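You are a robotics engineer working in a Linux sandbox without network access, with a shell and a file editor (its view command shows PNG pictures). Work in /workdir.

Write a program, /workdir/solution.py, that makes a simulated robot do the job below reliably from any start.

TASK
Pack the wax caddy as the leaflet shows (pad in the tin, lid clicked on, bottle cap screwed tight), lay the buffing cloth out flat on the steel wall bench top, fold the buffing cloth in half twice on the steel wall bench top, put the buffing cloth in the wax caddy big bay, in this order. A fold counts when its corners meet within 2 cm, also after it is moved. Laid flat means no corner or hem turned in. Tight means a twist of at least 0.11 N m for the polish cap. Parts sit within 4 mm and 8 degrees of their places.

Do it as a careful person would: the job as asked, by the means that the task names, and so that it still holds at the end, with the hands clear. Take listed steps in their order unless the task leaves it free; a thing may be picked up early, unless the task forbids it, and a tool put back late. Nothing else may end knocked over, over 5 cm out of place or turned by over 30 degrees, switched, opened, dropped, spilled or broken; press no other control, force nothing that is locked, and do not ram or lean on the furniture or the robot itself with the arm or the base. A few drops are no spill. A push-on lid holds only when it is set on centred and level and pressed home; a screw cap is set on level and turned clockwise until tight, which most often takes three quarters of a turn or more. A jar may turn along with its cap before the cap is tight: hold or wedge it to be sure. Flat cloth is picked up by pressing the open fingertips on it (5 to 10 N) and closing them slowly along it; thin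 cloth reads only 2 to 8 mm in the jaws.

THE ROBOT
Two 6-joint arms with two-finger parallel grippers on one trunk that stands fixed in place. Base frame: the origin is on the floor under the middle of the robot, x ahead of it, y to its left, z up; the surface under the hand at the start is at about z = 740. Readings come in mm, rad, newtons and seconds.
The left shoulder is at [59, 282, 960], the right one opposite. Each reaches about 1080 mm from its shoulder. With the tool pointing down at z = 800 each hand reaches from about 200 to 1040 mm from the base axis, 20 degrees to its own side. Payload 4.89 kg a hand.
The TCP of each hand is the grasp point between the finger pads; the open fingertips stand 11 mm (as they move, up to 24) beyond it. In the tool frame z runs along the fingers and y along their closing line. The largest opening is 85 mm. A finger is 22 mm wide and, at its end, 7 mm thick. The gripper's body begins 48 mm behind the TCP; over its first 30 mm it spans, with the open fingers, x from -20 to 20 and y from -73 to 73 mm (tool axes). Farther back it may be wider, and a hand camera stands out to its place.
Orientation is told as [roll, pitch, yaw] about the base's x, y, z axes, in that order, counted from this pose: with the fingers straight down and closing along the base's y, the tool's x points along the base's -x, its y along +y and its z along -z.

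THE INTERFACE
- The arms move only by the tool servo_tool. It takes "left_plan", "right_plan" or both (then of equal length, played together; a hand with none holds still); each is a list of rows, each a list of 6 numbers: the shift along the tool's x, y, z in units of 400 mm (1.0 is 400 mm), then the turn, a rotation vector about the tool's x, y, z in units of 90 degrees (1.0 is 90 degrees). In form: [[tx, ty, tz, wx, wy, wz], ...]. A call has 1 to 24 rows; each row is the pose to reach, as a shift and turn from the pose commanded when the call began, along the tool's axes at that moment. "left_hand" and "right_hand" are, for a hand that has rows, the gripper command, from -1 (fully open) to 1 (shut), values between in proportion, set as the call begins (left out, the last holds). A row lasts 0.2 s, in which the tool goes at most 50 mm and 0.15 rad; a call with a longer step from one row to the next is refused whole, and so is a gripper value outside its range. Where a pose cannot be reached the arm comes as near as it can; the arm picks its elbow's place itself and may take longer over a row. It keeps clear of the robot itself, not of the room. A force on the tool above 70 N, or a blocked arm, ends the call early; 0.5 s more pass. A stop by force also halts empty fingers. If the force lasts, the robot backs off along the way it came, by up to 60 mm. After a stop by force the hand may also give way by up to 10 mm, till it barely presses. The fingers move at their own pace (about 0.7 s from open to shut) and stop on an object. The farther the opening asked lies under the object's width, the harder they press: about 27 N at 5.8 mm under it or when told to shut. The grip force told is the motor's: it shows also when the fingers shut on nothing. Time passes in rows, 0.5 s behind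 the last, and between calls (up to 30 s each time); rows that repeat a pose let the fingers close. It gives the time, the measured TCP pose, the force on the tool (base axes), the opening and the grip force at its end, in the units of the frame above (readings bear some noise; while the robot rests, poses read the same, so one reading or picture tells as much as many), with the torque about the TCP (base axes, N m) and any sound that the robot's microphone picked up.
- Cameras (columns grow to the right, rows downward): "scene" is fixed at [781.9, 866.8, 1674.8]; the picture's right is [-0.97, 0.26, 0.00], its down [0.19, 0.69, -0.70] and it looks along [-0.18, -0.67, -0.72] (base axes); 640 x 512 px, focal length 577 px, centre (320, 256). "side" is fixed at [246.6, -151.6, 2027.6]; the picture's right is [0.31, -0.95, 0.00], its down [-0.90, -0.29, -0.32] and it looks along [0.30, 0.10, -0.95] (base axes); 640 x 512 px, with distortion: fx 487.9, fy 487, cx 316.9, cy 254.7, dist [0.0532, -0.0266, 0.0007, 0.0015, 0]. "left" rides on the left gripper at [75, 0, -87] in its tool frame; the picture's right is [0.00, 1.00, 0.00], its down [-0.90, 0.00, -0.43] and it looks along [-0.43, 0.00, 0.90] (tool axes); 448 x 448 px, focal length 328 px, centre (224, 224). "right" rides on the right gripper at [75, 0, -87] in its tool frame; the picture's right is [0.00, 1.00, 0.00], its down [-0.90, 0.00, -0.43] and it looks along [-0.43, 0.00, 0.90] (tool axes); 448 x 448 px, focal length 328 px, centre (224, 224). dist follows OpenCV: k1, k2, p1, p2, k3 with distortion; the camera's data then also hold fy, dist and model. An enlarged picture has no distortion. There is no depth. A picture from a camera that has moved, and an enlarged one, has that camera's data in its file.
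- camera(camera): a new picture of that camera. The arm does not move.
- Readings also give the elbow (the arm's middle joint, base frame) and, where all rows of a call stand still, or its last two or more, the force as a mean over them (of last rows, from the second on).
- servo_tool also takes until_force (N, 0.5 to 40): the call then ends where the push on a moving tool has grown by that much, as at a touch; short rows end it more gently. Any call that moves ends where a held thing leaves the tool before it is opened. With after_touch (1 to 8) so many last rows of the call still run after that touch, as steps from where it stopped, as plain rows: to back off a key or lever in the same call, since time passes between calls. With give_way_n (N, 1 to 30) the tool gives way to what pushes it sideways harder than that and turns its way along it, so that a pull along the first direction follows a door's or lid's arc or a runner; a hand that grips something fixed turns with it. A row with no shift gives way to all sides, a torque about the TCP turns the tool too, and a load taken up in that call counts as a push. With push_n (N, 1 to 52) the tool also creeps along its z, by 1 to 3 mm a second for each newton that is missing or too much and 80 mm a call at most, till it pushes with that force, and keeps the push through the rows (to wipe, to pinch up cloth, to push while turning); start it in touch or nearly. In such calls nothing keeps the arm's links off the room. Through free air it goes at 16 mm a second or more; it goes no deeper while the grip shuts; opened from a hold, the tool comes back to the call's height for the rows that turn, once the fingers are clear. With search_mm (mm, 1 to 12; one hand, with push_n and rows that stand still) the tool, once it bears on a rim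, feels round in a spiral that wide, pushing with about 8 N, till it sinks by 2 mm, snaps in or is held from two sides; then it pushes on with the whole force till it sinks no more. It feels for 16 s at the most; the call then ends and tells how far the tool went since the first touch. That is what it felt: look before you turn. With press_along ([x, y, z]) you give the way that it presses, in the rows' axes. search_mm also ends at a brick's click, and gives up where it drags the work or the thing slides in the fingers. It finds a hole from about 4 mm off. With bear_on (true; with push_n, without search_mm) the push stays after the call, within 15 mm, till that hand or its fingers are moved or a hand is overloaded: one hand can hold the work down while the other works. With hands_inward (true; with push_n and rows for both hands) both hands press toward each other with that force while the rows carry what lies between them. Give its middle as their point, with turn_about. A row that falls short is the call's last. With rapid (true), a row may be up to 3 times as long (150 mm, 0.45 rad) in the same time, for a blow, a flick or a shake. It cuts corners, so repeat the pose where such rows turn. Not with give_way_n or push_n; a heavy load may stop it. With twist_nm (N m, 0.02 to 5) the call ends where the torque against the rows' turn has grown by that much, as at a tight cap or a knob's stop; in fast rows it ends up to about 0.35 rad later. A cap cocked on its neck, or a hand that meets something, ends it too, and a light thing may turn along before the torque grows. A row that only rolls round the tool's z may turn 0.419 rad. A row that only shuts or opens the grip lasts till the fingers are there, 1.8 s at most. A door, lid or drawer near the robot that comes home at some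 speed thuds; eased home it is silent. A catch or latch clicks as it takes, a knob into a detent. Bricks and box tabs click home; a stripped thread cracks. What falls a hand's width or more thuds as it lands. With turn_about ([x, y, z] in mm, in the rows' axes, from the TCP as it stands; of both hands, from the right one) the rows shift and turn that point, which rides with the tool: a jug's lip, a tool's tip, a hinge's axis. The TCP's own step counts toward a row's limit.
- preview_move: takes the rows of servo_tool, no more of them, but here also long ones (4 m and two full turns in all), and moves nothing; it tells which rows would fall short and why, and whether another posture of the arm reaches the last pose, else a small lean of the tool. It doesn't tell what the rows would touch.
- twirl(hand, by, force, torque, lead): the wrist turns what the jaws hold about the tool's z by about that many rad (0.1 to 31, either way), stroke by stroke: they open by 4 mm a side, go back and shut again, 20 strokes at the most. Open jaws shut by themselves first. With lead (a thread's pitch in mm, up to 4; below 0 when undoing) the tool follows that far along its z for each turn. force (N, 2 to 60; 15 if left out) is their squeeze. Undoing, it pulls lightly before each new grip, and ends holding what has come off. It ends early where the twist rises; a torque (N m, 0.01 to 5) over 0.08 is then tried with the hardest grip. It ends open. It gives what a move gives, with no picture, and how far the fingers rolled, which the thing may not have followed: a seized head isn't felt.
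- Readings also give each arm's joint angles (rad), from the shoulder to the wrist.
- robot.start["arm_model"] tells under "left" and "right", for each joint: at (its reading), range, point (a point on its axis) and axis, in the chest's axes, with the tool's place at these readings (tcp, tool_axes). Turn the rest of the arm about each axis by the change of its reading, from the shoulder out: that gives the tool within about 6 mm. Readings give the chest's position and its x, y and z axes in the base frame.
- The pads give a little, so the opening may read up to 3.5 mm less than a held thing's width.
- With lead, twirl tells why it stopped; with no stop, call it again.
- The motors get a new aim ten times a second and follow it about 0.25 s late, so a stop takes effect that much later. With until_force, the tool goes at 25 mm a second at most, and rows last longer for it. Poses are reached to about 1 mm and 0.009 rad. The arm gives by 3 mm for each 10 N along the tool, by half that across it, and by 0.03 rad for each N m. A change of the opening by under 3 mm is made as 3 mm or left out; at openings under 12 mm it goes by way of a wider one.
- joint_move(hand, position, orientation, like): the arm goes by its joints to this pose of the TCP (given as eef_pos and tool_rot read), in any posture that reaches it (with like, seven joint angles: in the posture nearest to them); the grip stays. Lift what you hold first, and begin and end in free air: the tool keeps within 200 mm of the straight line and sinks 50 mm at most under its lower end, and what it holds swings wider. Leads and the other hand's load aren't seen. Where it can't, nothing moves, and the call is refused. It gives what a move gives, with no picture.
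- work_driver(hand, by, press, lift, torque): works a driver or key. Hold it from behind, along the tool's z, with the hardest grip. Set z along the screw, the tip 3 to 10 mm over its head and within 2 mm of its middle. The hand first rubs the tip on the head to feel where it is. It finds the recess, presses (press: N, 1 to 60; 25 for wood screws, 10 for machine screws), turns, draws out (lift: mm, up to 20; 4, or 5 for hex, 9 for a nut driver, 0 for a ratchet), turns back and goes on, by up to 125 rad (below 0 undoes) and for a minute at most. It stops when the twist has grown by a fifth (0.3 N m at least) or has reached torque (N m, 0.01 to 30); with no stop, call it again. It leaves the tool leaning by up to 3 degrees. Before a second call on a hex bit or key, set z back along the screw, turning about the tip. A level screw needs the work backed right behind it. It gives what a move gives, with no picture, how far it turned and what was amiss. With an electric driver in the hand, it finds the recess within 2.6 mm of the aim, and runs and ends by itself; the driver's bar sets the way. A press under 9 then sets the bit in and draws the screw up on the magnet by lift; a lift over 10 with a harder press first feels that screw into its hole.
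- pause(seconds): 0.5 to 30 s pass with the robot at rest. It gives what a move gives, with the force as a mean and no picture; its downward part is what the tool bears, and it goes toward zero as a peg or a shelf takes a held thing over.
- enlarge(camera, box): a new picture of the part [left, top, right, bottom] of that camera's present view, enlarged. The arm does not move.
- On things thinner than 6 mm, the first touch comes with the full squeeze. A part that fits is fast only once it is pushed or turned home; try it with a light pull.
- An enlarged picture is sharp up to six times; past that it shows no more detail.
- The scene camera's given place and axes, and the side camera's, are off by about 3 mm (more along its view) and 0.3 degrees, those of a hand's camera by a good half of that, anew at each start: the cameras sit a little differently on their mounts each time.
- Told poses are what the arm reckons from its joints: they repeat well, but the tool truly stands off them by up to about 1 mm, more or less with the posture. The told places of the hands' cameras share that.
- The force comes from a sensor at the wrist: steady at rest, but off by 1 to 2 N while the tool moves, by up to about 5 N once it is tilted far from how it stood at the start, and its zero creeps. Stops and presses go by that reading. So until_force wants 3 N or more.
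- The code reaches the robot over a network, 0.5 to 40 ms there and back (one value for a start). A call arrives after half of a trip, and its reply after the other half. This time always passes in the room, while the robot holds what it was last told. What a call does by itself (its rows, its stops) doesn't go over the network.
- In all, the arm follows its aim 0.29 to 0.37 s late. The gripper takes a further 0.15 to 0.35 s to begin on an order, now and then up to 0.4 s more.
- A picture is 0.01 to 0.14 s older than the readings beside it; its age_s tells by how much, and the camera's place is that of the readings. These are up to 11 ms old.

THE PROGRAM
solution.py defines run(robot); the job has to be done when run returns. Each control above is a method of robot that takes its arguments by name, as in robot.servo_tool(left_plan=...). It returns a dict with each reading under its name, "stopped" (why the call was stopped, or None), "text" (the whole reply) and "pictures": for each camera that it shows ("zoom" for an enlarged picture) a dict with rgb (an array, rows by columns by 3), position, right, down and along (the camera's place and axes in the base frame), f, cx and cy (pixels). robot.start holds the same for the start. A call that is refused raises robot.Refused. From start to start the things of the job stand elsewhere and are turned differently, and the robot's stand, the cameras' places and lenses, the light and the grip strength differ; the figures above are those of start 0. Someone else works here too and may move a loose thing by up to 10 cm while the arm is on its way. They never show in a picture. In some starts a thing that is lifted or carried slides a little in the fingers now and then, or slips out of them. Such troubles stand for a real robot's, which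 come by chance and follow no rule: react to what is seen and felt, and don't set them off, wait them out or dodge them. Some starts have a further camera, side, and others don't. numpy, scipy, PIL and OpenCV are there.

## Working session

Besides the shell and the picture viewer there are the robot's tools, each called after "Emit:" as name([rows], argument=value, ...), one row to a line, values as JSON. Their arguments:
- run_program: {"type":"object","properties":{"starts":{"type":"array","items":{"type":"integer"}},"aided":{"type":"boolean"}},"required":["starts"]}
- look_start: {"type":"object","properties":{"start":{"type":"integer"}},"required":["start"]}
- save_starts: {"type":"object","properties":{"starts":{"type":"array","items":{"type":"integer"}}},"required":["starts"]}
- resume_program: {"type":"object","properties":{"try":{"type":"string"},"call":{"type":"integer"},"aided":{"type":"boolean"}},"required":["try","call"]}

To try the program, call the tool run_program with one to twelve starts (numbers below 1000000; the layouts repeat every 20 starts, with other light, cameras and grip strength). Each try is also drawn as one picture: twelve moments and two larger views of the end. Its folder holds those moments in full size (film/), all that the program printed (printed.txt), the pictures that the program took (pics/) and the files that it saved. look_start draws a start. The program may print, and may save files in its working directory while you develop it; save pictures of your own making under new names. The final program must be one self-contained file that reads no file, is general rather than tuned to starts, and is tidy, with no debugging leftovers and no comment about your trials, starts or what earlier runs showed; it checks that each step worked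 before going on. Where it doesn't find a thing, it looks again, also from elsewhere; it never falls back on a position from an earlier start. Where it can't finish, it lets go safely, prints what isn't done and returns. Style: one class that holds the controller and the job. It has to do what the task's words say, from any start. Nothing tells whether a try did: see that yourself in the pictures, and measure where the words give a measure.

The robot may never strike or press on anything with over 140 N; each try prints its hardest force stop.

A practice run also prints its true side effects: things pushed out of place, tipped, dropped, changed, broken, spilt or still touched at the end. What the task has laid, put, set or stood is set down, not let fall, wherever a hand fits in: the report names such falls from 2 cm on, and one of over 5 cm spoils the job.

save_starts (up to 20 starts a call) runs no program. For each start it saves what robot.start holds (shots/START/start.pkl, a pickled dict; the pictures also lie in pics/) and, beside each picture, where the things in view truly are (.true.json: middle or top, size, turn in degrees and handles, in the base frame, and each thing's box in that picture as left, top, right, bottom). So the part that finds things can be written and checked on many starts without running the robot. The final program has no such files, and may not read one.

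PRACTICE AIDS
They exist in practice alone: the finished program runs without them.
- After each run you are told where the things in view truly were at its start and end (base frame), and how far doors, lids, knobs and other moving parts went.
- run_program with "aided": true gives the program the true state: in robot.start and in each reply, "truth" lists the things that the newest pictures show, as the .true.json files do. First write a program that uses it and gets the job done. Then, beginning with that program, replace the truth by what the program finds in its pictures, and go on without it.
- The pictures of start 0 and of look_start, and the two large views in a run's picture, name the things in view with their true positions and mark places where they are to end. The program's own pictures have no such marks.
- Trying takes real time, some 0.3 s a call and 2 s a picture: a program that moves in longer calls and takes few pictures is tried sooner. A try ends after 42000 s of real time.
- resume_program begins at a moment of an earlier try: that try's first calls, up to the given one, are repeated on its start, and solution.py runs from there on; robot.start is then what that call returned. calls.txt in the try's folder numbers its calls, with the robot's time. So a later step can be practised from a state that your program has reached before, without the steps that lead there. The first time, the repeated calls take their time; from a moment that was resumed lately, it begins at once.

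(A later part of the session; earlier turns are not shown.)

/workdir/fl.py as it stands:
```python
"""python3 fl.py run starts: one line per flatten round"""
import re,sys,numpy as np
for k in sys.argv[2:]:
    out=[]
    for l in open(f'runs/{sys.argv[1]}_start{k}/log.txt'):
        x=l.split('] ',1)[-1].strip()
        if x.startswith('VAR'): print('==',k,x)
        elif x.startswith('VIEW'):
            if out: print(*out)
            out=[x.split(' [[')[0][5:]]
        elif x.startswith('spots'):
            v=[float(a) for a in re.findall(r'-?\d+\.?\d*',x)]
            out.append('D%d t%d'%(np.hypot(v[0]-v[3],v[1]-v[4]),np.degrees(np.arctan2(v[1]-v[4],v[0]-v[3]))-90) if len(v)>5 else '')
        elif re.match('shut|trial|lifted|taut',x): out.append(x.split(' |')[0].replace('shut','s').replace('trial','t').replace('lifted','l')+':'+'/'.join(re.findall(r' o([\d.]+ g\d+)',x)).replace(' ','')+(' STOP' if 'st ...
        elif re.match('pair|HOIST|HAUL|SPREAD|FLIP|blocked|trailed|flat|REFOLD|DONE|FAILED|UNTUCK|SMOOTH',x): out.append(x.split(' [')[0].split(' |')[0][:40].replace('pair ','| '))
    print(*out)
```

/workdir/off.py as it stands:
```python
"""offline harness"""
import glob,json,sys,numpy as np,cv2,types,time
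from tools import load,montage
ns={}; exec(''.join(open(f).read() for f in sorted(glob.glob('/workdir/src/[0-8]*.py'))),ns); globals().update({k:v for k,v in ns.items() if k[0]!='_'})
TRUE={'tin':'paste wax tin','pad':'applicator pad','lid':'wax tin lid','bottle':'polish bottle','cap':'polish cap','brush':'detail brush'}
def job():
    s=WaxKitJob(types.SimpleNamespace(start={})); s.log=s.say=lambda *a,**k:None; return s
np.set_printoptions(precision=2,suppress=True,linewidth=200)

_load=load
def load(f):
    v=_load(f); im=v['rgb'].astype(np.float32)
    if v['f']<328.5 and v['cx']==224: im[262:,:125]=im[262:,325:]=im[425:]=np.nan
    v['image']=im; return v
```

```bash
cd /workdir; cat vs.py; python3 fl.py 044 65 66 69 70 71 74 75 | cut -c1-200
```

```text
"""python3 vs.py run start[:first[:last[:step]]] ... : plan views of the cloth at each VIEW"""
from off import *
import re
def tile(b,lab,half=230,px=300,gain=1.7):
    v=load(b); s=job(); T=v['known'].get('buffing cloth') if 'known' in v else v['cloth']; m=np.array(T['centre'][:2]); p=2*half/px
    pts=s.grid(m-half,m+half,p)[:px,:px]; im=np.nan_to_num(s.sample(v,pts,741))
    g=im.mean(-1); mask=s.tint(cv2.GaussianBlur(im,(0,0),1),'purple')>.5
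    g=cv2.GaussianBlur(g,(0,0),.7); mu=np.median(g[mask]) if mask.any() else 100
    o=np.where(mask,np.clip(150+(g/mu-1)*420,0,255),255).astype(np.uint8); im=cv2.cvtColor(o,cv2.COLOR_GRAY2BGR)
    for i,c in enumerate(T['own_corners']):
        q=((np.array(c[:2])-(m-half))/p).astype(int); cv2.circle(im,(int(q[1]),int(q[0])),3,(0,0,255),1); cv2.putText(im,'%d'%i+(':%d'%(c[2]-740) if c[2]>743 else ''),(int(q[1])+3,int(q[0])+12),0,.4,(0,0,255),1)
    cv2.putText(im,lab,(3,12),0,.42,(200,0,0),1); cv2.rectangle(im,(0,0),(px-1,px-1),(0,0,0),1); return im
def sheet(ims,cols=6):
    while len(ims)%cols: ims.append(ims[0]*0)
    cv2.imwrite('m1.png',np.vstack([np.hstack(ims[i:i+cols]) for i in range(0,len(ims),cols)]))
if __name__=='__main__':
    ims=[]
    for a in sys.argv[2:]:
        k,*sl=a.split(':'); d=f'runs/{sys.argv[1]}_start{k}'; L=open(d+'/log.txt').read().split('\n'); V=[]
        for i,l in enumerate(L):
            m=re.search(r'VIEW p(\d+) ([\d.]+)',l)
            if m:
                act=next((re.search('HOIST|SPREAD|HAUL|GAUGE|UNTUCK|FLIP|TUG',x).group(0) for x in L[i+1:i+6] if re.search('HOIST|SPREAD|HAUL|GAUGE|UNTUCK|FLIP|TUG',x)),'')
                V.append((glob.glob(d+'/p%03d_*.png'%int(m.group(1)))[0],f'{k}/{len(V)} {m.group(2)} then {act}'))
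        for b,lab in V[slice(*[int(x) if x else None for x in sl]) if sl else slice(None)]: ims.append(tile(b,lab))
    sheet(ims)
== 65 VAR DevQ
p13 0.314 0.31 807.0 1.0T3 5.8 6.5T1 8.7 10.7 | 50.0 1 HOIST  s:2.8g12 t:2.8g12 trailed
p18 0.446 0.31 807.0 0.4 4.3 5.5 6.5 7.3 | 8.2 -1 SPREAD D220 t-69 s:2.4g13/2.8g4 t:2.0g13/2.8g4 l:2.0g14/2.8g5 taut 246:2.0g13/3.2g5 STOP
p23 0.656 0.31 807.0 0.6 1.2 3.9 5.7 | 1.9 1 SPREAD D227 t59 s:2.8g33/3.2g5 t:2.4g34/2.8g3 l:2.4g33/2.8g4 taut 204:2.4g33/3.2g4 STOP
p28 0.883 0.31 807.0 0.5 0.8 2.2 3.3 HAUL
p33 0.893 0.31 807.0 0.7 0.8 1.2 1.5 | 1.7 1 FLIP D223 t1 s:2.8g9/2.4g33 t:2.8g10/2.4g33 l:2.8g9/2.4g34 taut 213:2.8g9/2.4g33 STOP
p38 0.840 0.31 807.0 0.4 4.6 4.6 5.2 | 7.0 1 SPREAD D207 t-1 s:2.8g8/2.8g11 t:2.8g8/2.8g11 l:2.8g8/2.8g10 taut 183:2.8g8/2.8g10 STOP
p43 0.902 0.31 807.0 0.8 1.1 6.0 6.1 | 2.8 -1 SPREAD D229 t-87 s:2.4g34/2.4g34 t:2.4g33/2.4g34 l:2.4g33/2.4g33 taut 211:2.4g33/2.4g34 STOP
p48 0.796 0.31 807.0 0.4 1.5 3.4 5.1 7.0 | 2.1 -1 SPREAD D222 t-2 s:2.0g11/2.4g34 t:2.0g11/2.4g33 l:2.0g10/2.4g34 taut 214:2.0g11/2.4g33 STOP
p53 0.947 0.31 807.0 1.0 1.5 2.2 6.0 7.0 | 4.3 -1 FLIP D218 t-2 s:1.6g2/1.6g30 t:0.8g0/1.6g30 STOP
p58 0.952 0.31 807.0 1.1 1.6 1.9 5.0 5.7 | 4.1 1 FLIP D233 t-93 s:2.4g33/2.8g10 t:2.4g33/2.8g9 l:2.4g33/2.8g9 trailed
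p63 0.689 0.31 807.0 0.8 1.0 1.9 3.9 4.8 | 4.0 -1 SPREAD D212 t-14 s:2.8g6/2.0g33 t:2.4g6/2.0g34 l:2.4g5/2.0g33 taut 184:2.8g7/2.0g33 STOP FAILED Unfinished('the cloth could not b
== 66 VAR Dev
p13 0.304 0.31 795.0 0.4T3 4.6 6.7 7.3 7.7 | 21.2 1 HOIST  s:1.6g44 t:1.6g44 trailed
p18 0.364 0.38 774.0 1.3T3 1.4T0 4.6 4.7 5.1 | 6.0 -1 SPREAD D180 t-31 s:2.4g17/2.4g45 t:2.4g17/2.4g44 l:2.4g17/2.4g44 taut 183:2.4g16/2.4g45 STOP
p23 0.842 0.86 763.0 1.6T1 1.7T0 3.4T3 4.3 6.7 | 7.3 -1 SPREAD D224 t0 s:2.9g12/1.9g45 t:2.9g12/1.9g44 l:2.9g12/1.9g44 taut 192:2.9g12/1.9g45 STOP
p28 0.893 0.9 756.0 0.1T2 0.7T3 1.5T1 1.9T0 4.1 HAUL
p33 0.950 0.97 754.0 0.3T2 1.1T3 1.6T0 1.6T1 | 2.1 1 SPREAD D223 t7 s:1.9g45/2.4g6 t:1.9g44/2.4g6 l:1.9g44/2.4g5 taut 203:1.9g45/2.4g7 STOP
p38 0.946 0.95 753.0 1.0T2 1.0T3 1.3T0 1.6T1 HAUL
p43 0.970 0.99 749.0 0.4T2 1.2T3 1.5T1 1.7T0 | 2.0 1 FLIP D220 t-1 s:1.9g32/3.1g27 t:1.9g33/1.9g22 l:1.9g33/1.9g22 taut 214:1.9g32/1.9g22 STOP
p48 0.748 0.76 774.0 1.5T3 1.8T0 4.3 6.1T2 6.6 | 3.6 1 SPREAD D216 t-5 s:1.9g45/1.9g13 t:1.9g44/1.9g13 l:1.9g44/1.9g13 taut 198:1.9g44/1.9g13 STOP
p53 0.913 0.93 764.0 1.3T1 1.5T2 1.9 2.9T0 HAUL
p58 0.973 0.98 748.0 1.4T1 1.4T2 2.1T0 2.5T3 | 2.8 -1 SPREAD D224 t3 s:3.6g14/2.4g44 t:2.4g9/2.4g44 l:2.4g10/2.4g44 taut 203:2.4g10/2.4g44 STOP
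p63 0.924 0.94 759.0 1.4T1 1.7T2 2.5T0 4.7 7.1 | 7.2 -1 FLIP D218 t-1 s:1.9g44/3.1g9 t:1.9g45/1.6g44 l:1.9g45/1.6g44 taut 214:1.9g45/1.6g44 STOP FAILED Unfinished('the cloth could not b
== 69 VAR DevQ
p13 0.297 0.3 804.0 0.1T3 4.9 7.0 7.7 8.4T1 | 24.9 -1 HOIST  s:5.2g3 t:2.4g20 trailed
p18 0.565 0.57 772.0 0.4T1 1.3T3 4.3 5.3 | 6.4 -1 SPREAD D326 t-52 s:2.8g5/2.8g6 t:2.8g5/2.4g5 l:2.8g5/2.4g5 taut 347:2.4g15/2.8g6 STOP
p23 0.601 0.61 763.0 0.5T2 0.6T3 1.5T1 6.6 6.8 | 1.3 1 SPREAD D224 t-51 s:6.0g3/2.4g5 t:2.0g20/2.0g5 l:2.0g20/2.0g5 taut 209:2.0g21/2.4g5 STOP
p28 0.925 0.92 761.0 0.6T3 1.0T0 1.4T1 3.5 HAUL
p33 0.950 0.96 761.0 0.9T3 1.2T0 1.7T1 4.3 | 2.9 -1 FLIP D228 t86 s:2.0g4/2.4g21 t:2.0g3/2.4g20 l:2.0g4/2.4g20 taut 213:2.4g4/2.4g19 STOP
p38 0.827 0.82 767.0 1.0T1 2.4T2 4.3 4.5 | 3.5 -1 SPREAD D223 t0 s:2.0g20/2.4g5 t:2.0g21/2.4g4 l:2.0g20/2.4g4 taut 215:2.0g20/2.4g4 STOP
p43 0.982 0.99 750.0 0.7T0 1.0T1 1.1T3 1.7T2 flat? 8.8 HAUL
p48 0.996 1.0 748.0 0.6T3 1.2T0 2.0T1 2.6T2 flat? 5.8 D272 t-88 s:2.8g4/2.8g5 t:2.8g4/2.8g6 REFOLD
p56 0.404 0.52 753.0 0.6 3.4 3.5T2 5.1 | 9.0 -1 SPREAD D216 t61 s:3.6g7/0.0g2
p61 0.486 0.49 756.0 1.2 1.5T0 2.7T2 3.8 | 6.8 -1 SPREAD D221 t88 s:2.8g6/2.8g8 t:2.8g5/2.8g8 l:2.4g5/2.8g8 taut 213:2.4g11/2.8g8 STOP
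p66 0.968 0.97 757.0 1.0T0 1.2T3 2.8T2 4.2 6.4 | 3.1 1 FLIP D228 t-89 s:2.8g8/0.0g1 FAILED Unfinished('the cloth could not b
== 70 VAR Dev
p13 0.306 0.31 802.0 0.3T3 3.6 5.1 6.1 9.0 | 28.4 1 HOIST  s:1.1g40
p18 0.310 0.31 802.0 0.8T3 5.9 6.8 8.7 11.8 | 30.8 1 HOIST  s:0.0g30
p23 0.317 0.31 802.0 0.8T3 5.7 6.9 7.6 10.7 | 30.2 1 HOIST  s:2.2g39 t:2.2g39 trailed
p28 0.403 0.31 802.0 1.2 3.4 4.8 5.2 8.8 | 6.1 1 SPREAD D176 t23 s:6.8g7/2.5g39 t:2.2g39/2.5g39 l:2.2g39/2.5g39 taut 165:2.2g40/2.5g39 STOP
p33 0.708 0.31 802.0 0.1 2.6 3.9 5.0 6.4 | 6.8 -1 SPREAD D250 t-34 s:2.9g6/1.4g39 t:2.9g6/1.4g39 l:2.9g6/1.4g40 taut 292:2.9g6/1.4g39 STOP
p38 0.660 0.31 802.0 0.8 5.3 5.4 6.1 6.6 | 7.6 1 SPREAD D246 t49 s:2.9g9/2.5g39 t:2.9g8/2.5g40 l:2.9g8/2.5g39 taut 238:2.9g9/2.5g39 STOP
p43 0.763 0.31 802.0 0.6 0.8 5.4 6.0 6.0 | 1.5 -1 SPREAD D219 t-75 s:2.9g10/2.5g27 t:2.9g10/2.5g27 l:2.5g10/2.5g27 taut 198:2.5g10/2.5g27 STOP
p48 0.924 0.31 802.0 0.6 1.3 1.8 3.0 6.0 HAUL
p53 0.943 0.31 802.0 0.1 0.8 1.4 2.3 3.8 | 2.1 -1 FLIP D222 t-87 s:2.5g39/1.4g33 t:2.5g39/1.4g33 l:2.5g39/1.4g33 taut 212:2.5g40/1.4g33 STOP
p58 0.876 0.31 802.0 0.2 1.2 1.4 3.5 5.5 | 1.9 1 SPREAD D229 t-77 s:2.5g31/2.5g39 t:2.5g31/2.5g40 l:2.5g32/2.5g39 taut 213:2.5g32/2.5g39 STOP
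p63 0.947 0.31 802.0 0.7 1.0 1.5 3.7 HAUL FAILED Unfinished('the cloth could not b
== 71 VAR DevQ
p13 0.299 0.3 794.0 0.3T3 1.9 5.9T1 8.0 9.4 | 5.8 -1 SPREAD D151 t-17 s:2.0g32/2.0g31 t:2.0g31/2.0g31 l:2.0g31/2.0g31 taut 125:2.0g31/2.0g31 STOP
p18 0.516 0.3 794.0 1.4 2.2 4.1 4.8 7.7 | 9.6 1 SPREAD D143 t-6 s:1.7g1/3.6g31 t:0.8g0/3.1g31 STOP
p23 0.496 0.3 794.0 1.3 1.9 2.8 4.7T2 8.0 | 9.4 -1 SPREAD D222 t-47 s:8.4g5/3.1g9 t:0.0g25/2.8g8 STOP
p28 0.481 0.3 794.0 0.7 0.8 2.2 8.4 9.7 | 6.3 1 SPREAD D204 t-48 s:3.1g32/2.8g32 t:3.1g32/2.5g32 l:3.1g31/2.5g32 taut 225:2.8g32/2.5g32 STOP
p33 0.711 0.3 794.0 1.7 3.0 4.0 4.6 | 4.8 -1 SPREAD D219 t-34 s:3.1g4/2.8g7 t:2.8g3/2.8g7 l:2.8g3/2.8g7 taut 198:2.8g4/2.8g7 STOP
p38 0.846 0.3 794.0 1.2 2.2 2.4 10.9 | 3.7 -1 FLIP D225 t1 s:2.0g32/5.3g3 t:2.0g32/2.5g31 l:2.0g31/2.5g31 taut 204:2.0g31/2.5g31 STOP
p43 0.754 0.3 794.0 0.7 3.5 4.8 5.1 5.2 | 7.1 -1 SPREAD D217 t-5 s:3.6g4/3.1g9 t:2.0g31/2.8g8 l:2.0g31/2.8g7 taut 208:2.0g31/2.8g9 STOP
p48 0.963 0.3 794.0 1.1 2.0 2.2 4.7 8.4 | 4.2 1 SPREAD D223 t0 s:0.0g19/2.5g31
p53 0.938 0.3 794.0 1.8 1.9 2.1 5.0 7.8 | 5.8 -1 FLIP D201 t0 s:2.5g30/2.8g10 t:2.5g31/2.8g9 l:2.5g30/2.8g10 taut 183:2.5g30/2.8g9 STOP
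p58 0.665 0.3 794.0 1.5 2.9 5.7 5.7 6.3 | 4.9 -1 SPREAD D213 t-10 s:2.5g27/5.9g26 t:2.5g27/2.5g14 l:2.5g27/2.5g13 taut 200:2.5g26/2.5g13 STOP
p63 0.889 0.3 794.0 0.7 3.5 3.6 4.5 4.7 | 5.4 1 FLIP D220 t-78 s:2.5g22/2.5g31 t:2.5g22/2.5g31 l:2.5g23/2.5g31 taut 200:2.5g23/2.8g32 STOP FAILED Unfinished('the cloth could not b
== 74 VAR Dev
p13 0.310 0.32 805.0 0.9T3 3.5 5.7 6.2 8.6 | 17.2 1 HOIST  s:0.0g0
p18 0.316 0.32 805.0 1.1T3 6.1 6.4 9.0 9.3 | 19.1 1 HOIST  s:0.8g1
p23 0.316 0.32 805.0 1.1T3 5.9 6.1 8.8 9.5 | 16.1 1 HOIST  s:2.1g42 t:2.1g41 trailed
p28 0.340 0.32 805.0 0.9 3.5 6.9T2 9.3 9.3 | 5.2 -1 SPREAD D217 t-44 s:3.6g6/2.1g41 t:3.1g4/2.1g42 l:3.1g4/2.1g42 taut 225:3.1g5/2.1g41 STOP
p33 0.753 0.32 805.0 0.6 2.1 4.5 5.6 5.8 | 2.8 1 SPREAD D221 t33 s:2.3g39/2.3g26 t:2.3g39/2.3g26 l:2.3g39/2.1g26 taut 212:2.3g39/2.3g27 STOP
p38 0.961 0.32 805.0 0.8 1.0 1.8 3.4 HAUL
p43 0.992 0.32 805.0 0.8 1.2 1.3 2.0 flat? 1.5 D273 t-89 s:2.3g41/2.3g42 t:2.3g41/2.3g41 REFOLD
p51 0.505 0.32 805.0 1.4 2.3 3.6 4.0 | 4.6 -1 SPREAD D228 t88 s:3.9g8/3.1g40 t:2.1g41/3.1g40 l:2.1g42/3.1g40 taut 213:2.1g41/3.1g40 STOP
p56 0.476 0.32 805.0 0.9 1.5 4.0 5.1 | 6.5 -1 SPREAD D224 t0 s:2.9g12/2.9g14 t:2.9g12/2.9g14 l:2.9g13/2.9g13 taut 200:2.9g12/2.9g13 STOP
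p61 0.499 0.32 805.0 1.3 1.5 3.1 3.2 | 6.8 -1 SPREAD D227 t-1 s:3.6g14/2.1g37 t:2.9g11/2.1g36 l:2.9g10/2.1g37 taut 213:2.9g10/2.1g36 STOP
p66 0.937 0.32 805.0 0.9 1.2 2.2 4.6 4.7 | 5.2 -1 FLIP D213 t-84 s:2.9g11/2.3g32 t:2.3g10/2.3g33 l:2.9g11/2.3g33 taut 199:2.3g10/2.3g33 STOP FAILED Unfinished('the cloth could not b
== 75 VAR DevQ
p13 0.336 0.34 794.0 0.4T3 5.6 6.4 7.8T1 7.9 | 39.2 1 HOIST  s:3.1g4 t:2.4g33 trailed
p18 0.503 0.51 770.0 0.4T1 3.0 4.4 4.8 6.0 | 9.9 1 SPREAD D266 t-42 s:5.5g4/2.4g14 t:3.1g33/2.4g14 l:2.9g33/2.4g15 taut 280:3.1g33/2.4g15 STOP
p23 0.671 0.68 761.0 0.5T1 1.2T0 3.9 5.2 | 1.7 -1 SPREAD D224 t-57 s:2.9g8/7.6g6 t:2.9g8/2.4g33 l:2.9g8/1.9g33 taut 212:2.9g8/1.9g33 STOP
p28 0.958 0.96 753.0 0.5T2 0.5T3 3.6 4.7T0 4.8 | 0.9 1 SPREAD D223 t0 s:2.4g33/1.9g33 t:2.4g33/1.6g33 l:2.4g33/1.6g34 taut 206:2.4g34/1.9g34 STOP
p33 0.954 0.96 752.0 0.5T3 0.8T2 2.4T0 3.3 HAUL
p38 0.972 0.98 749.0 0.5T3 1.0T2 1.9T0 3.1 | 1.6 1 FLIP D211 t-4 s:2.9g5/1.9g34 t:2.9g4/1.9g33 l:2.9g4/1.6g33 taut 185:2.9g4/1.6g33 STOP
p43 0.719 0.72 771.0 1.2 1.3 4.8 6.4 8.7 | 7.1 -1 SPREAD D271 t33 s:2.4g34/2.9g11 t:2.4g33/2.9g10 l:2.4g33/2.9g9 taut 302:2.4g34/3.6g13 STOP
p48 0.491 0.5 762.0 2.3T2 4.1 4.7 4.8 9.4 | 6.4 1 SPREAD D190 t32 s:4.0g5/4.0g4 t:2.4g33/2.4g34 l:1.9g33/2.4g34 taut 184:1.9g33/2.4g34 STOP
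p53 0.893 0.9 769.0 1.2T2 1.4T3 2.3T0 3.7 | 3.8 -1 SPREAD D220 t-3 s:6.0g4/7.2g4 t:0.0g24/0.0g19 STOP
p58 0.919 0.93 757.0 1.3T2 1.5T3 2.3T0 3.8 4.4 | 5.3 1 SPREAD D217 t-3 s:2.9g11/2.4g33 t:2.9g12/2.4g33 l:2.9g12/2.4g33 taut 198:2.9g12/2.4g32 STOP
p63 0.966 0.97 755.0 1.1T3 1.2T2 3.0T0 3.3T1 HAUL FAILED Unfinished('the cloth could not b
```

```bash
cd /workdir; grep -h -o "stopped[^|\[]*\|[a-z ]*left the tool[^|\[]*" runs/04*/log.txt runs/03*/log.txt | sed 's/[0-9.]\+/N/g' | cut -c1-160 | sort | uniq -c | sort -rn | head -20; sed -n 28,100p exps/trace.py | cut -c1-330
```

```text
     40 stopped in row N (right hand): the force on the tool changed by as muc 
     37 stopped in row N (left hand): the force on the tool changed by as much 
      6 stopped in row N (left hand): the held thing left the tool; the commanded pose is now the measured one
      6 stopped in row N (left hand): the held thing left the tool; the comman 
      3 stopped in row N (right hand): the force on the tool changed by as mu 
      2 stopped in row N (left hand): the force on the tool changed by as muc 
      1 stopped in row N (right hand): the held thing left the tool; the comma 
      1 stopped in row N (right hand): the held thing left the tool; the comm 
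    def glide(ways,step=20,turn=.12,**k):
        last={h:now(h) for h in ways}; tr={h:[] for h in ways}
        for i in range(len(next(iter(ways.values())))):
            n=int(np.ceil(max(max(np.linalg.norm(w[i][0]-last[h][0])/step,(w[i][1]*last[h][1].inv()).magnitude()/turn) for h,w in ways.items())+1e-6))
            for h,w in ways.items():
                sl=Slerp([0,1],Rotation.concatenate([last[h][1],w[i][1]]))
                for t in np.arange(1,n+1)/n:
                    R=sl(t); e=R.as_euler('xyz'); y0=tr[h][-1][5] if tr[h] else s.pose(h)[5]; e[2]=y0+s.wrap(e[2]-y0)
                    tr[h].append(np.array([*(last[h][0]+t*(w[i][0]-last[h][0])+R.apply([0,0,s.tip(0)])),*e]))
                last[h]=w[i]
        s.play(tr,**k)
        for h,w in ways.items():
            p,R=now(h); e=np.linalg.norm(p-w[-1][0]); a=(R*w[-1][1].inv()).magnitude()
            if e>3 or a>.05 or s.state['stopped']: s.log('  SHORT',h,round(e),round(a,2),s.state[h+'_joint angles'],s.state['stopped'])
    def see(name,h='left',half=70):
        p=s.pose(h); s.picture(h,p[:3]+s.axes(p)@[0,0,25],half); s.say(name); report(name)
    d=np.radians; f=np.array([0,-1.]); L1=g('l1',.87); hang=130.5; last=s.work+56*f; sk=g('sk',8)
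    a,b=s.pose('left'),s.pose('right'); W=np.linalg.norm((a-b)[:2])+1; turn=s.wrap(s.bearing((a-b)[:2])-QUARTER); yaws=(QUARTER,QUARTER)
    at=lambda back,z,lean=0:(last-back*f,TABLE+z,-QUARTER,yaws,f,lean)
    B=hang+g('B',150)
    s.abreast([((a+b)[:2]/2,TABLE+hang+25,turn,yaws),at(B,hang+25),at(B-25,hang-sk),at(hang+60,hang-sk-8,.2*L1),at(hang-20,.45*hang,.7*L1),at(25,25,L1),at(0,14,L1)],W,step=25)
    s.stand({'left':24}); p=s.pose('left'); off=np.array([0,-22*np.sin(L1),22*np.cos(L1),0,0,0]); s.move('left',p+off,p+off+[0,0,90,0,0,0],step=20)
    tip=now('right')[0]; o=np.array([tip[0]-12,tip[1]-18,TABLE]); s.log('origin',o)
    s.fly({'left':[s.at(o[:2]+[200,200],950,0),s.eye(o[:2]+[130,100],380,(0,90))]},{'left':60}); s.picture('left',o+[130,80,0],190); report('fold1')
    O=s.own(); near=np.argsort(O[:,0])[:2]; far=np.argsort(O[:,0])[2:]; vC=O[near,1].mean()-o[1]; uC=O[near,0].mean()-o[0]; s.log('uC,vC',uC,vC)
    tau=g('tau',.87); RH=now('right')[1]; dep=g('dep',20)
    def spat(u,v,op,z=7.4): return fr(o+[u,v,z]+op/2*np.array([np.cos(tau),0,np.sin(tau)]),np.pi,tau,-QUARTER)
    def rep(n): s.picture('left',s.pose('left')[:3],60) if False else see(n)
    v0=g('v0',52); hz=g('hz',42); op=g('op',12); O0=g('O0',44)
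    s.fly({'left':[s.at(o[:2]+[-20,150],900,-QUARTER)]},{'left':O0})
    glide({'right':[(o+[12+g('su',8),18+g('sv',8),hz],RH)],'left':[spat(-40,v0+40,O0,z=70)]},step=20,turn=.14)
    glide({'left':[spat(-20,v0,O0)]},step=20); see('before')
    glide({'left':[spat(dep,v0,O0)]},step=10); see('under')
    glide({'left':[spat(dep,v0+12,op,9)],'right':[(o+[18,24,hz-8],RH)]},step=6,grips={'left':op}); see('narrow')
    ve=vC-g('ve',20)
    glide({'left':[spat(dep,v0+42,op),spat(dep+uC,ve,op)],'right':[(o+[16,21,26],RH),(o+[15,19,22],RH)]},step=10); see('corner')
    s.stand({'left':0}); see('caught')
    O=s.own(); pl,Rl=now('left'); ax=Rl.apply([0,0,-1.]); lu=float(np.clip(((pl-O[near].mean(0))@ax),5,35)); lv=O[near,1].mean()-pl[1]; s.log('lu,lv',lu,lv)
    F=O[far].mean(0)-o; Lf=g('lf',.7); yl=pl[1]-o[1]
    def hem(x,z,lean,tw,dy=0,dz=0):
        return fr(o+[x-lu*np.sin(lean),yl+dy,z-lu*np.cos(lean)],0,lean,-QUARTER),fr(o+[x+12*np.cos(tw),18+dy,z+dz-12*abs(np.sin(tw))],-QUARTER,.87,tw)
    def go(*Q,**k): glide({'left':[q[0] for q in Q],'right':[q[1] for q in Q]},**k)
    D=g('D',60); go(hem(-D,g('zd',35),-.5,d(-15)),turn=.14); see('dragged'); F=s.own()[far].mean(0)-o
    mid=F[0]-g('mid',146); dy=F[1]-lv-yl
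    go(hem(mid-90,100,-.35,d(-50)),hem(mid,g('top',155),0,d(-90),dy/2),turn=.14); see('over')
    go(hem(mid+70,g('z1',128),.3,d(-115),dy),turn=.14); see('fore',half=110)
    go(hem(mid+108,g('z2',78),.5,d(-135),dy),turn=.14); see('coming',half=110)
    F=s.own()[far].mean(0)-o; dy=F[1]-lv-yl
    go(hem(F[0]-g('short',9),13+lu*np.cos(Lf),Lf,d(-160),dy,-6),turn=.14,step=15); see('laid')
    s.stand({'left':14,'right':16}); ways={}
    for h in HANDS:
        p,R=now(h); q=p+(np.array([lu+8,0,6]) if h=='left' else np.array([0,-24,6])); ways[h]=[(q,R),(q+[0,0,70],R)]
    glide(ways,step=10); s.park('right'); top('FOLD2','left',o[:2]+[220-D,75])
```

```bash
cd /workdir; cat src/30_scene.py; ls runs/044_start69 | grep -v '^p[0-9]'; cat runs/044_start69/printed.txt | head
```

```text
    # ------------------------------------------------- finding the parts and the caddy

    @staticmethod
    def roundness(colours, radius):
        """For each point of a plan, how much of the circle round it (radius in cells) is an edge."""
        shade = cv2.GaussianBlur(np.log(colours + 25), (0, 0), 0.8)
        along_x, along_y = np.gradient(shade, axis=(0, 1))
        strength = (along_x ** 2 + along_y ** 2).sum(-1) + 0.004
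        fields = [(along_x ** 2 - along_y ** 2).sum(-1) / strength, 2 * (along_x * along_y).sum(-1) / strength]
        x, y = np.mgrid[-int(radius + 4):int(radius + 4) + 1, -int(radius + 4):int(radius + 4) + 1]
        ring = np.exp(-(np.hypot(x, y) - radius) ** 2 / 2)
        kernels = [ring * wave(2 * np.arctan2(y, x)) / ring.sum() for wave in (np.cos, np.sin)]
        return sum(cv2.filter2D(np.nan_to_num(field), -1, kernel) for field, kernel in zip(fields, kernels))

    def likeness(self, pic, name, points, z, pitch):
        """For each point, how well the circle of this thing, seen at height z, fits there."""
        radius, colour = CIRCLES[name][:2]
        colours = self.sample(pic, points, z)
        size = 2 * int(0.55 * radius / pitch) + 1
        inside = cv2.blur(np.nan_to_num(self.tint(colours, colour)), (size, size))
        hidden = cv2.blur(np.isnan(colours[..., 0]).astype(np.float32), (2 * size, 2 * size)) > 0.12
        return np.where(hidden, np.nan, self.roundness(colours, radius / pitch) * inside)

    def find_part(self, views, name, low, high):
        """Where several views agree that the part stands, or None."""
        points = self.grid(low, high, 1.8)
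        z = TABLE + PARTS[name].height - CIRCLES[name][2]
        score = self.mean_seen([self.likeness(pic, name, points, z, 1.8) for pic in views], 2)
        for other, xy in self.loose.items():
            if other != name:
                score[np.linalg.norm(points - xy, axis=-1) < PARTS[other].width / 2 + 12] = 0
        back = self.turned(self.unit(self.leaflet[1] - self.leaflet[0]), -QUARTER)
        score[((points - self.leaflet[0]) @ back > 0) & (points[..., 1] < self.leaflet[1, 1] + 20)] = 0
        self.last = score, points  # dev
        return points.reshape(-1, 2)[score.argmax()] if score.max() > (0.28 if name == "bottle" else 0.4) else None

    def find_caddy(self, views):
        points = self.grid((300, -750), (1050, 50), 2.0)
        blue = self.mean_seen([self.tint(self.sample(pic, points, 770), "blue") for pic in views])
        border = points[tuple(self.outline(cv2.blur(blue, (3, 3)) > 0.6).T)]
        if len(border) < 300:
            return False
        middle, sides, angle = cv2.minAreaRect(border.astype(np.float32))
        self.last = sides  # dev
        angle = self.wrap(np.radians(angle) + QUARTER * (sides[0] < sides[1]), np.pi)
        if np.abs(np.sort(sides) - (222, 300)).max() > 14:
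            return False
        self.caddy = {name: middle + self.turned(place, angle) for name, place in CADDY.items()}
        return True

    def find_leaflet(self, views):
        """The lower edge of the leaflet: a line 420 mm long on the bench, brighter behind than before."""
        best = 0.3
        for angle in np.radians(np.arange(-16, 17, 2)):
            points = self.turned(self.grid((-230, -600), (230, 600), 3.0), angle) + (800, 0)
            steps = []
            for pic in views:
                colours = self.sample(pic, points, TABLE + 1)
                behind, before = np.roll(colours, -2, 0), np.roll(colours, 2, 0)
                rise = np.log((behind[..., 0] + 25) / (before[..., 0] + 25))
                steps.append(np.tanh(8 * rise) * self.tint(behind, "white"))
            score = cv2.blur(self.mean_seen(steps, 2), (140, 2))[4:-4, 70:-70]
            if score.max() > best:
                best, middle = score.max(), points[4:-4, 70:-70].reshape(-1, 2)[score.argmax()]
                self.leaflet = middle + self.turned([[0, -210], [0, 210]], angle)
        self.last = best  # dev
        return best > 0.3

    def find_heap(self, views):
        points = self.grid((200, -600), (1050, 700), 2.0)
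        purple = self.mean_seen([self.tint(self.sample(pic, points, TABLE + 10), "purple") for pic in views])
        border = points[tuple(self.outline(purple > 0.4).T)]
        if len(border) > 100:
            self.cloth = border
        return len(border) > 100

    def fit_circle(self, pic, name, xy, z):
        """The middle and radius of the thing's circle near xy in a close picture, or None."""
        radius = CIRCLES[name][0]
        points = self.grid(xy - radius - 22, xy + radius + 22, 0.7)
        score = np.nan_to_num(self.likeness(pic, name, points, z, 0.7))
        score[np.linalg.norm(points - xy, axis=-1) > 16] = 0
        self.last = score.max()  # dev
        if score.max() < 0.15:
            return None
        circle = np.array([*points.reshape(-1, 2)[score.argmax()], radius])
        rays = np.stack([wave(np.linspace(0, 2 * np.pi, 120, endpoint=False)) for wave in (np.cos, np.sin)], -1)
        for band in (1.8, 1.0):
            radii = circle[2] + np.arange(-band - 0.6, band + 0.6, 0.1)
            shade = np.log(self.sample(pic, circle[:2] + rays[:, None] * radii[:, None], z) + 25)
            slope = np.linalg.norm(ndimage.gaussian_filter(shade, (0.7, 1.5, 0), (0, 1, 0)), axis=-1)[:, 6:-6]
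            seen = np.isfinite(slope).all(1)
            edge = circle[:2] + rays[seen] * radii[6:-6][slope[seen].argmax(1), None]
            circle = least_squares(lambda c: np.linalg.norm(edge - c[:2], axis=1) - c[2], circle,
                                   loss="cauchy", f_scale=0.2).x
        return circle

    def centre(self, hand, name, xy, top):
        """Measures where a round thing under the hand's camera is; None if it is not there."""
        self.note(self.robot.pause(seconds=0.5))
        z = top - CIRCLES[name][2]
        circle = self.fit_circle(self.picture(hand, [*xy, z], 52), name, xy, z)
        self.log("centre", name, xy, circle, round(float(self.last), 2), self.true_at(name))  # dev
        if circle is None:
            return None
        return circle[:2] - self.turned(self.lens_error[hand], self.pose(hand)[5])

    def calibrate(self):
        """Finds how the right camera sits: its error changes sign when the hand turns half round."""
        seen = []
        for yaw in (QUARTER, -QUARTER):
            self.travel("right", self.overhead(self.caddy["middle well"], 760, yaw))
            seen.append(self.centre("right", "middle well", self.caddy["middle well"], 760))
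        if any(xy is None for xy in seen) or np.linalg.norm(seen[0] - seen[1]) > 12:
            return False
        self.lens_error["right"] += self.turned((seen[0] - seen[1]) / 2, -QUARTER)
        self.shift_caddy((seen[0] + seen[1]) / 2 - self.caddy["middle well"])
        return True

    def shift_caddy(self, shift):
        self.caddy = {name: xy + shift for name, xy in self.caddy.items()}

    def survey(self, names):
        """Looks over the whole bench with both hand cameras for the fixed things and these parts."""
        for height in (520, 470, 580):
            self.fly({hand: self.detour(hand, self.at(PARKED[hand], 1100, 0.0), 900) for hand in HANDS},
                     dict.fromkeys(HANDS, 85))
            views = []
            for x, y in ((420, 480), (680, 480), (680, 320), (420, 320), (420, 140), (680, 140)):
                self.fly({"left": [self.eye((x, y), height, (-40, 0))],
                          "right": [self.eye((x, y - 530), height, (-40, 0))]})
                views += [self.picture(hand) for hand in HANDS]
            if self.find_caddy(views) and self.find_leaflet(views) and self.find_heap(views):
                break
        else:
            raise Unfinished("the caddy, the leaflet or the cloth was not found")
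        for name in names:
            self.update_part(views, name, (230, -560), (920, 640))
        self.log("survey", self.caddy["bay"], self.leaflet.ravel(), self.loose)  # dev

    def update_part(self, views, name, low, high):
        xy = self.find_part(views, name, low, high)
        self.loose.pop(name, None)
        if xy is not None:
            self.loose[name] = xy

    def look_again(self, hand, name):
        """Looks from three sides for a part that is not where it was thought to be."""
        self.say("look again " + name, [hand])  # dev
        xy = self.loose[name]
        views = []
        for offset in ((-170, 0), (-70, -110), (-70, 110)):
            self.travel(hand, self.eye(xy, 440, offset), 85)
            views.append(self.picture(hand))
        self.update_part(views, name, xy - 200, xy + 200)
        self.log("found", self.loose.get(name), self.T.get(TRUE[name]))  # dev
calls.txt
film
film.png
log.txt
pics
printed.txt
solution.py
```

```bash
cd /workdir; cat src/40_pack.py
```

```text
    # ------------------------------------------------------------ handling parts

    def obstacles(self, skip=None):
        """Upright cylinders (x, y, radius, top) round what stands on the bench."""
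        found = [[*xy, PARTS[name].width / 2, TABLE + PARTS[name].height]
                 for name, xy in self.loose.items() if name != skip]
        found += [[*self.caddy[part.well], part.width / 2, part.seat + part.height]
                  for part in map(PARTS.get, self.packed)]
        found += [[*xy, 8, TABLE + 35] for xy in self.cloth[::8] if skip != "cloth"]
        found += [[*(self.caddy["bay"] + (x, y)), 8, 770]
                  for x in range(-105, 186, 29) for y in range(-105, 106, 21) if abs(x) > 104 or abs(y) > 104]
        back = self.turned(self.unit(self.leaflet[1] - self.leaflet[0]), -QUARTER)
        found += [[*(foot + back * depth), 8, TABLE + 20 + depth * 2.75]
                  for foot in np.linspace(*self.leaflet, 30) for depth in range(0, 100, 12)]
        return np.array(found)

    def gaps(self, pose, opening, obstacles, load=None):
        """The level and the upright gaps between the parts of an upright hand and the obstacles."""
        hand = [[0, 0, 42, 48], [-80, 0, 28, 62], [42, 0, 22, 62], [0, 0, 65, 150]]
        for side in (-1, 1):
            hand += [[0, side * (opening / 2 + 2), 11, -24], [0, side * (opening / 2 + 13), 14, 12],
                     [0, side * (40 + opening / 6), 20, 35]]
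        if load:
            hand.append([0, 0, PARTS[load].width / 2, -self.grip_height(load, 0)])
        hand = np.array(hand, float)
        apart = np.linalg.norm(pose[:2] + self.turned(hand[:, None, :2], pose[5]) - obstacles[:, :2], axis=2)
        return apart - hand[:, 2:3] - obstacles[:, 2], pose[2] + hand[:, 3:] - obstacles[:, 3]

    def free_pose(self, hand, pose_at, opening, skip, wish):
        """Of the poses that pose_at gives for each yaw, one that is clear, in reach and near the wished yaw."""
        obstacles = self.obstacles(skip)

        def merit(pose):
            return (min(25, np.maximum(*self.gaps(pose, opening, obstacles)).min()) - 3 * abs(pose[5] - wish)
                    - max(0, self.stretch(hand, pose) - REACH - 30)
                    - 100 * max(0, abs(pose[5] - self.heading(hand, pose)) - 2.6))
        return max((pose_at(yaw) for yaw in np.radians(np.arange(-135, 136, 15))), key=merit)

    def holds(self, hand, name):
        return abs(self.opening(hand) - PARTS[name].width + 2) < 4.5

    def grip_height(self, name, foot):
        return foot + PARTS[name].bite + self.tip(PARTS[name].width)

    def pick(self, hand, name):
        """Takes a part from where it was last seen; False if it is not there or not held."""
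        part = PARTS[name]
        top, opening = TABLE + part.height, part.width + 16
        wish = -QUARTER if hand == "right" else self.heading(hand, self.loose[name])
        view = self.free_pose(hand, lambda yaw: self.overhead(self.loose[name], top, yaw), opening, name, wish)
        self.travel(hand, view, opening)
        xy = self.centre(hand, name, self.loose[name], top)
        if xy is None:
            return False
        self.loose[name] = xy
        height = self.grip_height(name, TABLE)
        grasp = self.free_pose(hand, lambda yaw: self.at(xy, height, yaw), opening, name, view[5])
        self.move(hand, self.at(xy, view[2], grasp[5]), self.at(xy, top + 15 + self.tip(opening), grasp[5]), hold=1)
        z = top - CIRCLES[name][2]
        if self.fit_circle(self.picture(hand, [*xy, z], 52), name, xy, z) is None:
            return False
        self.move(hand, grasp, step=5, until_force=5)
        if self.pose(hand)[2] > grasp[2] + 5:
            return False
        self.stand({hand: 0})
        self.say("gripped " + name + self.in_hand(hand, name), [hand])  # dev
        if self.holds(hand, name):
            self.move(hand, self.raised(hand, grasp[2] + 14), step=10)
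        else:
            self.stand({hand: opening})
        return self.holds(hand, name)

    def carry(self, hand, name, goal):
        """Brings the held part to the goal, no higher than what is in the way asks; False if it is lost."""
        corners = [self.pose(hand), *self.detour(hand, goal, 0)]
        path = np.array([row for start, end in zip(corners, corners[1:])
                         for row in [start, *self.between({hand: start}, {hand: end}, 30, 0.3)[hand][:-1]]] + [goal])
        obstacles = self.obstacles(name)
        needed = []
        for pose in path:
            level, upright = self.gaps(self.at(pose, 0, pose[5]), PARTS[name].width, obstacles, name)
            needed.append(np.max(18 - upright[level < 18], initial=self.grip_height(name, TABLE + 14)))
        needed[-1] = max(needed[-1], goal[2])
        rows = np.arange(len(path))
        path[:, 2] = (np.array(needed) - 20 * np.maximum(0, np.abs(rows - rows[:, None]) - 1)).max(1)
        reply = self.move(hand, *path, goal, step=40, turn=0.32, hold=1, rapid=True)
        self.say("carried %s top %d" % (name, path[:, 2].max()), [hand])  # dev
        self.loose[name] = self.pose(hand)[:2]
        return self.holds(hand, name) and not reply["stopped"]

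    def lower(self, hand, pose):
        """Sinks gently toward the pose till the held part bears; tells how far above the pose that is."""
        self.move(hand, pose - [0, 0, 3, 0, 0, 0], step=2.5, until_force=4)
        self.say("lowered gap %.1f" % (self.pose(hand)[2] - pose[2]), [hand])  # dev
        return self.pose(hand)[2] - pose[2]

    def let_go(self, hand, name, margin=6):
        """Takes the load off the held part, opens a little and rises."""
        load = self.force(hand)[2]
        if load > 6:
            self.move(hand, self.pose(hand) + [0, 0, 0.3 * (load - 3), 0, 0, 0])
        self.stand({hand: PARTS[name].width + margin})
        self.move(hand, self.pose(hand) + [0, 0, PARTS[name].height - PARTS[name].bite + 12, 0, 0, 0], step=15)

    def free_spot(self, name):
        """A clear place on the bench that both hands reach."""
        obstacles = self.obstacles(name)

        def merit(xy):
            gap = (np.linalg.norm(obstacles[:, :2] - xy, axis=1) - obstacles[:, 2]).min()
            return (min(gap, 115) - 0.05 * np.linalg.norm(xy - self.loose[name]) - max(0, 340 - xy[0])
                    - sum(max(0, self.stretch(hand, xy) - REACH + 110) for hand in HANDS))
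        return max(self.caddy["bay"] + self.grid((-270, 215), (60, 520), 15).reshape(-1, 2), key=merit)

    def set_down(self, hand, name):
        """Stands the held part on a clear place of the bench."""
        spot = self.free_spot(name)
        rest = self.free_pose(hand, lambda yaw: self.at(spot, self.grip_height(name, TABLE), yaw),
                              PARTS[name].width + 10, name, self.pose(hand)[5])
        if self.carry(hand, name, rest + [0, 0, 16, 0, 0, 0]):
            self.lower(hand, rest)
            self.let_go(hand, name, 10)
        elif self.holds(hand, name):
            raise Unfinished(f"the hand was stopped while it carried the {name}")
        else:
            self.look_again(hand, name)

    def uncover(self, xy):
        """Draws the cloth a little away from a point."""
        middle = self.cloth.mean(0)
        away = self.unit(middle - xy)
        yaw = self.wrap(self.bearing(away), np.pi)
        self.park("right")
        if self.pinch({"left": (middle + 15 * away, yaw)}):
            self.move("left", self.raised("left", 785), self.at(middle + 80 * away, 785, yaw), step=15)
            self.stand({"left": 45})
        self.move("left", self.raised("left", 880))

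    def fetch(self, name):
        """Ends with the part in the right hand; the left one brings it nearer if need be."""
        pulls = 0
        for _ in range(10):
            if name not in self.loose:
                self.survey([name])
            xy = self.loose.get(name, self.cloth.mean(0) - 100)
            covered = np.linalg.norm(self.cloth - xy, axis=1).min() < PARTS[name].width / 2 + 2
            if pulls < 2 and (covered or name not in self.loose):
                self.log("uncover", name, xy)  # dev
                self.uncover(xy)
                self.loose.pop(name, None)
                pulls += 1
            if name not in self.loose:
                continue
            hand = "right" if self.stretch("right", xy) < REACH else "left"
            self.park(OTHER[hand])
            if not self.pick(hand, name):
                self.look_again(hand, name)
            elif hand == "left":
                self.set_down(hand, name)
            else:
                return
        raise Unfinished(f"the {name} could not be found or picked up")

    # ------------------------------------------------------------------- packing

    def sag(self, name):
        """How far the held part has slid down in the fingers, felt on the floor of the bay."""
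        floor = self.at(self.caddy["bay"], self.grip_height(name, 744), self.pose("right")[5])
        if not self.carry("right", name, floor + [0, 0, 18, 0, 0, 0]):
            return 0.0
        sag = self.lower("right", floor)
        self.move("right", self.pose("right") + [0, 0, 25, 0, 0, 0], step=15)
        return max(0.0, sag)

    def insert(self, name):
        """Puts the part that the right hand holds into its seat and keeps hold of it."""
        part = PARTS[name]
        below = {"pad": "tin", "lid": "filled tin", "cap": "bottle"}.get(name, part.well)
        depth = part.mouth - part.seat
        sag, seated = (self.sag(name), 3) if name in ("lid", "cap") else (0, max(9, depth - 3.5))
        for _ in range(2):
            if not (self.holds("right", name)
                    and self.carry("right", name, self.overhead(self.caddy[part.well], part.mouth, -QUARTER))):
                return False
            xy = self.centre("right", below, self.caddy[part.well], part.mouth)
            if xy is None:
                return False
            self.shift_caddy(xy - self.caddy[part.well])
            seat = self.at(xy, self.grip_height(name, part.seat) + sag, part.yaw)
            view = self.pose("right")
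            self.move("right", self.at(view, view[2], part.yaw), self.at(xy, view[2], part.yaw),
                      seat + [0, 0, depth + 14, 0, 0, 0], step=30, turn=0.3, hold=1, rapid=True)
            gap = self.lower("right", seat)
            if gap < seated or not self.holds("right", name):
                return self.holds("right", name)
            self.play({"right": [self.pose("right")] * 2}, push_n=10, search_mm=4)
            self.say("searched gap %.1f" % (self.pose("right")[2] - seat[2]), ["right"])  # dev
            if self.pose("right")[2] - seat[2] < np.clip(gap - depth + 5, 3, seated):
                return self.holds("right", name)
            if name == "cap":
                self.move("right", self.pose("right") + [0, 0, 1, 0, 0, 0.2])
            self.move("right", self.raised("right", seat[2] + depth + 20), step=8)
        return False

    def sits(self, name):
        """Tells whether the part is seen in its place."""
        part = PARTS[name]
        top = part.seat + part.height
        self.fly({"right": [self.raised("right", 880), self.at(self.caddy[part.well] - (0, 65), 880, self.pose("right")[5]),
                            self.overhead(self.caddy[part.well], top, -QUARTER)]})
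        xy = self.centre("right", name, self.caddy[part.well], top)
        return xy is not None and np.linalg.norm(xy - self.caddy[part.well]) < 7

    def pack(self, name):
        for _ in range(4):
            self.fetch(name)
            if not self.insert(name):
                if self.holds("right", name):
                    self.set_down("right", name)
                    self.survey([name])
                else:
                    self.look_again("right", name)
                continue
            if name == "cap":
                self.screw(self.pose("right")[5] - self.heading("right", self.pose("right")) + 2.6, 7)
            self.let_go("right", name)
            if self.sits(name):
                self.packed.append(name)
                del self.loose[name]
                return
            self.look_again("right", name)
        raise Unfinished(f"the {name} would not go into its place")

    def touch_top(self, name, top, yaw):
        """Rests the shut fingertips of the right hand on the top of a packed part."""
        xy, view = self.caddy[PARTS[name].well], self.pose("right")
        self.fly({"right": [self.at(view, max(view[2], top + 45), yaw), self.at(xy, top + 45, yaw)]}, {"right": 0})
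        self.move("right", self.at(xy, top + 33, yaw))
        self.move("right", self.at(xy, top + 20, yaw), step=2.5, until_force=4)

    def press_lid(self):
        """Presses the lid till it clicks; a lid that takes the hardest push and lies low is home too."""
        self.touch_top("lid", 800, PARTS["lid"].yaw)
        for push in (30, 48):
            clicked = "heard: snap" in self.stand({"right": 0}, rows=6, push_n=push)["text"]
            self.say("pressed lid", ["right"])  # dev
            if clicked:
                break
        low = self.pose("right")[2] < 824
        self.move("right", self.raised("right", 860), step=10)
        if not (clicked or low):
            raise Unfinished("the lid did not click on")

    def screw(self, by, push):
        """Turns the pressing right hand clockwise, easing off what pushes it sideways; gives the twist."""
        ease = np.clip(0.15 * self.force("right")[:2], -1.5, 1.5)
        self.move("right", self.pose("right") + [*ease, 0, 0, 0, -by], push_n=push)
        self.log("screwed %.2f" % self.pose("right")[5], self.state["right_wrist_torque"][2], self.force("right"))  # dev
        return self.state["right_wrist_torque"][2]

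    def tighten_cap(self):
        """Turns the started cap with the fingertips, whose push keeps the bottle from turning along."""
        for _ in range(3):
            self.touch_top("cap", 841, self.heading("right", self.caddy["middle well"]) + 2.7)
            self.stand({"right": 0}, rows=3, push_n=48)
            twists = [0.0]
            while len(twists) < 14 and sum(twists[-2:]) < 0.36:
                twists.append(self.screw(0.41, 48))
            self.move("right", self.raised("right", 890), step=10)
            if sum(twists[-2:]) >= 0.36:
                return
        raise Unfinished("the cap did not come tight")

    def pack_caddy(self):
        self.survey(PARTS)
        if not self.calibrate():
            self.survey([])
            self.calibrate()
        for name in PARTS:
            self.pack(name)
            if name == "lid":
                self.press_lid()
            if name == "cap":
                self.tighten_cap()
```

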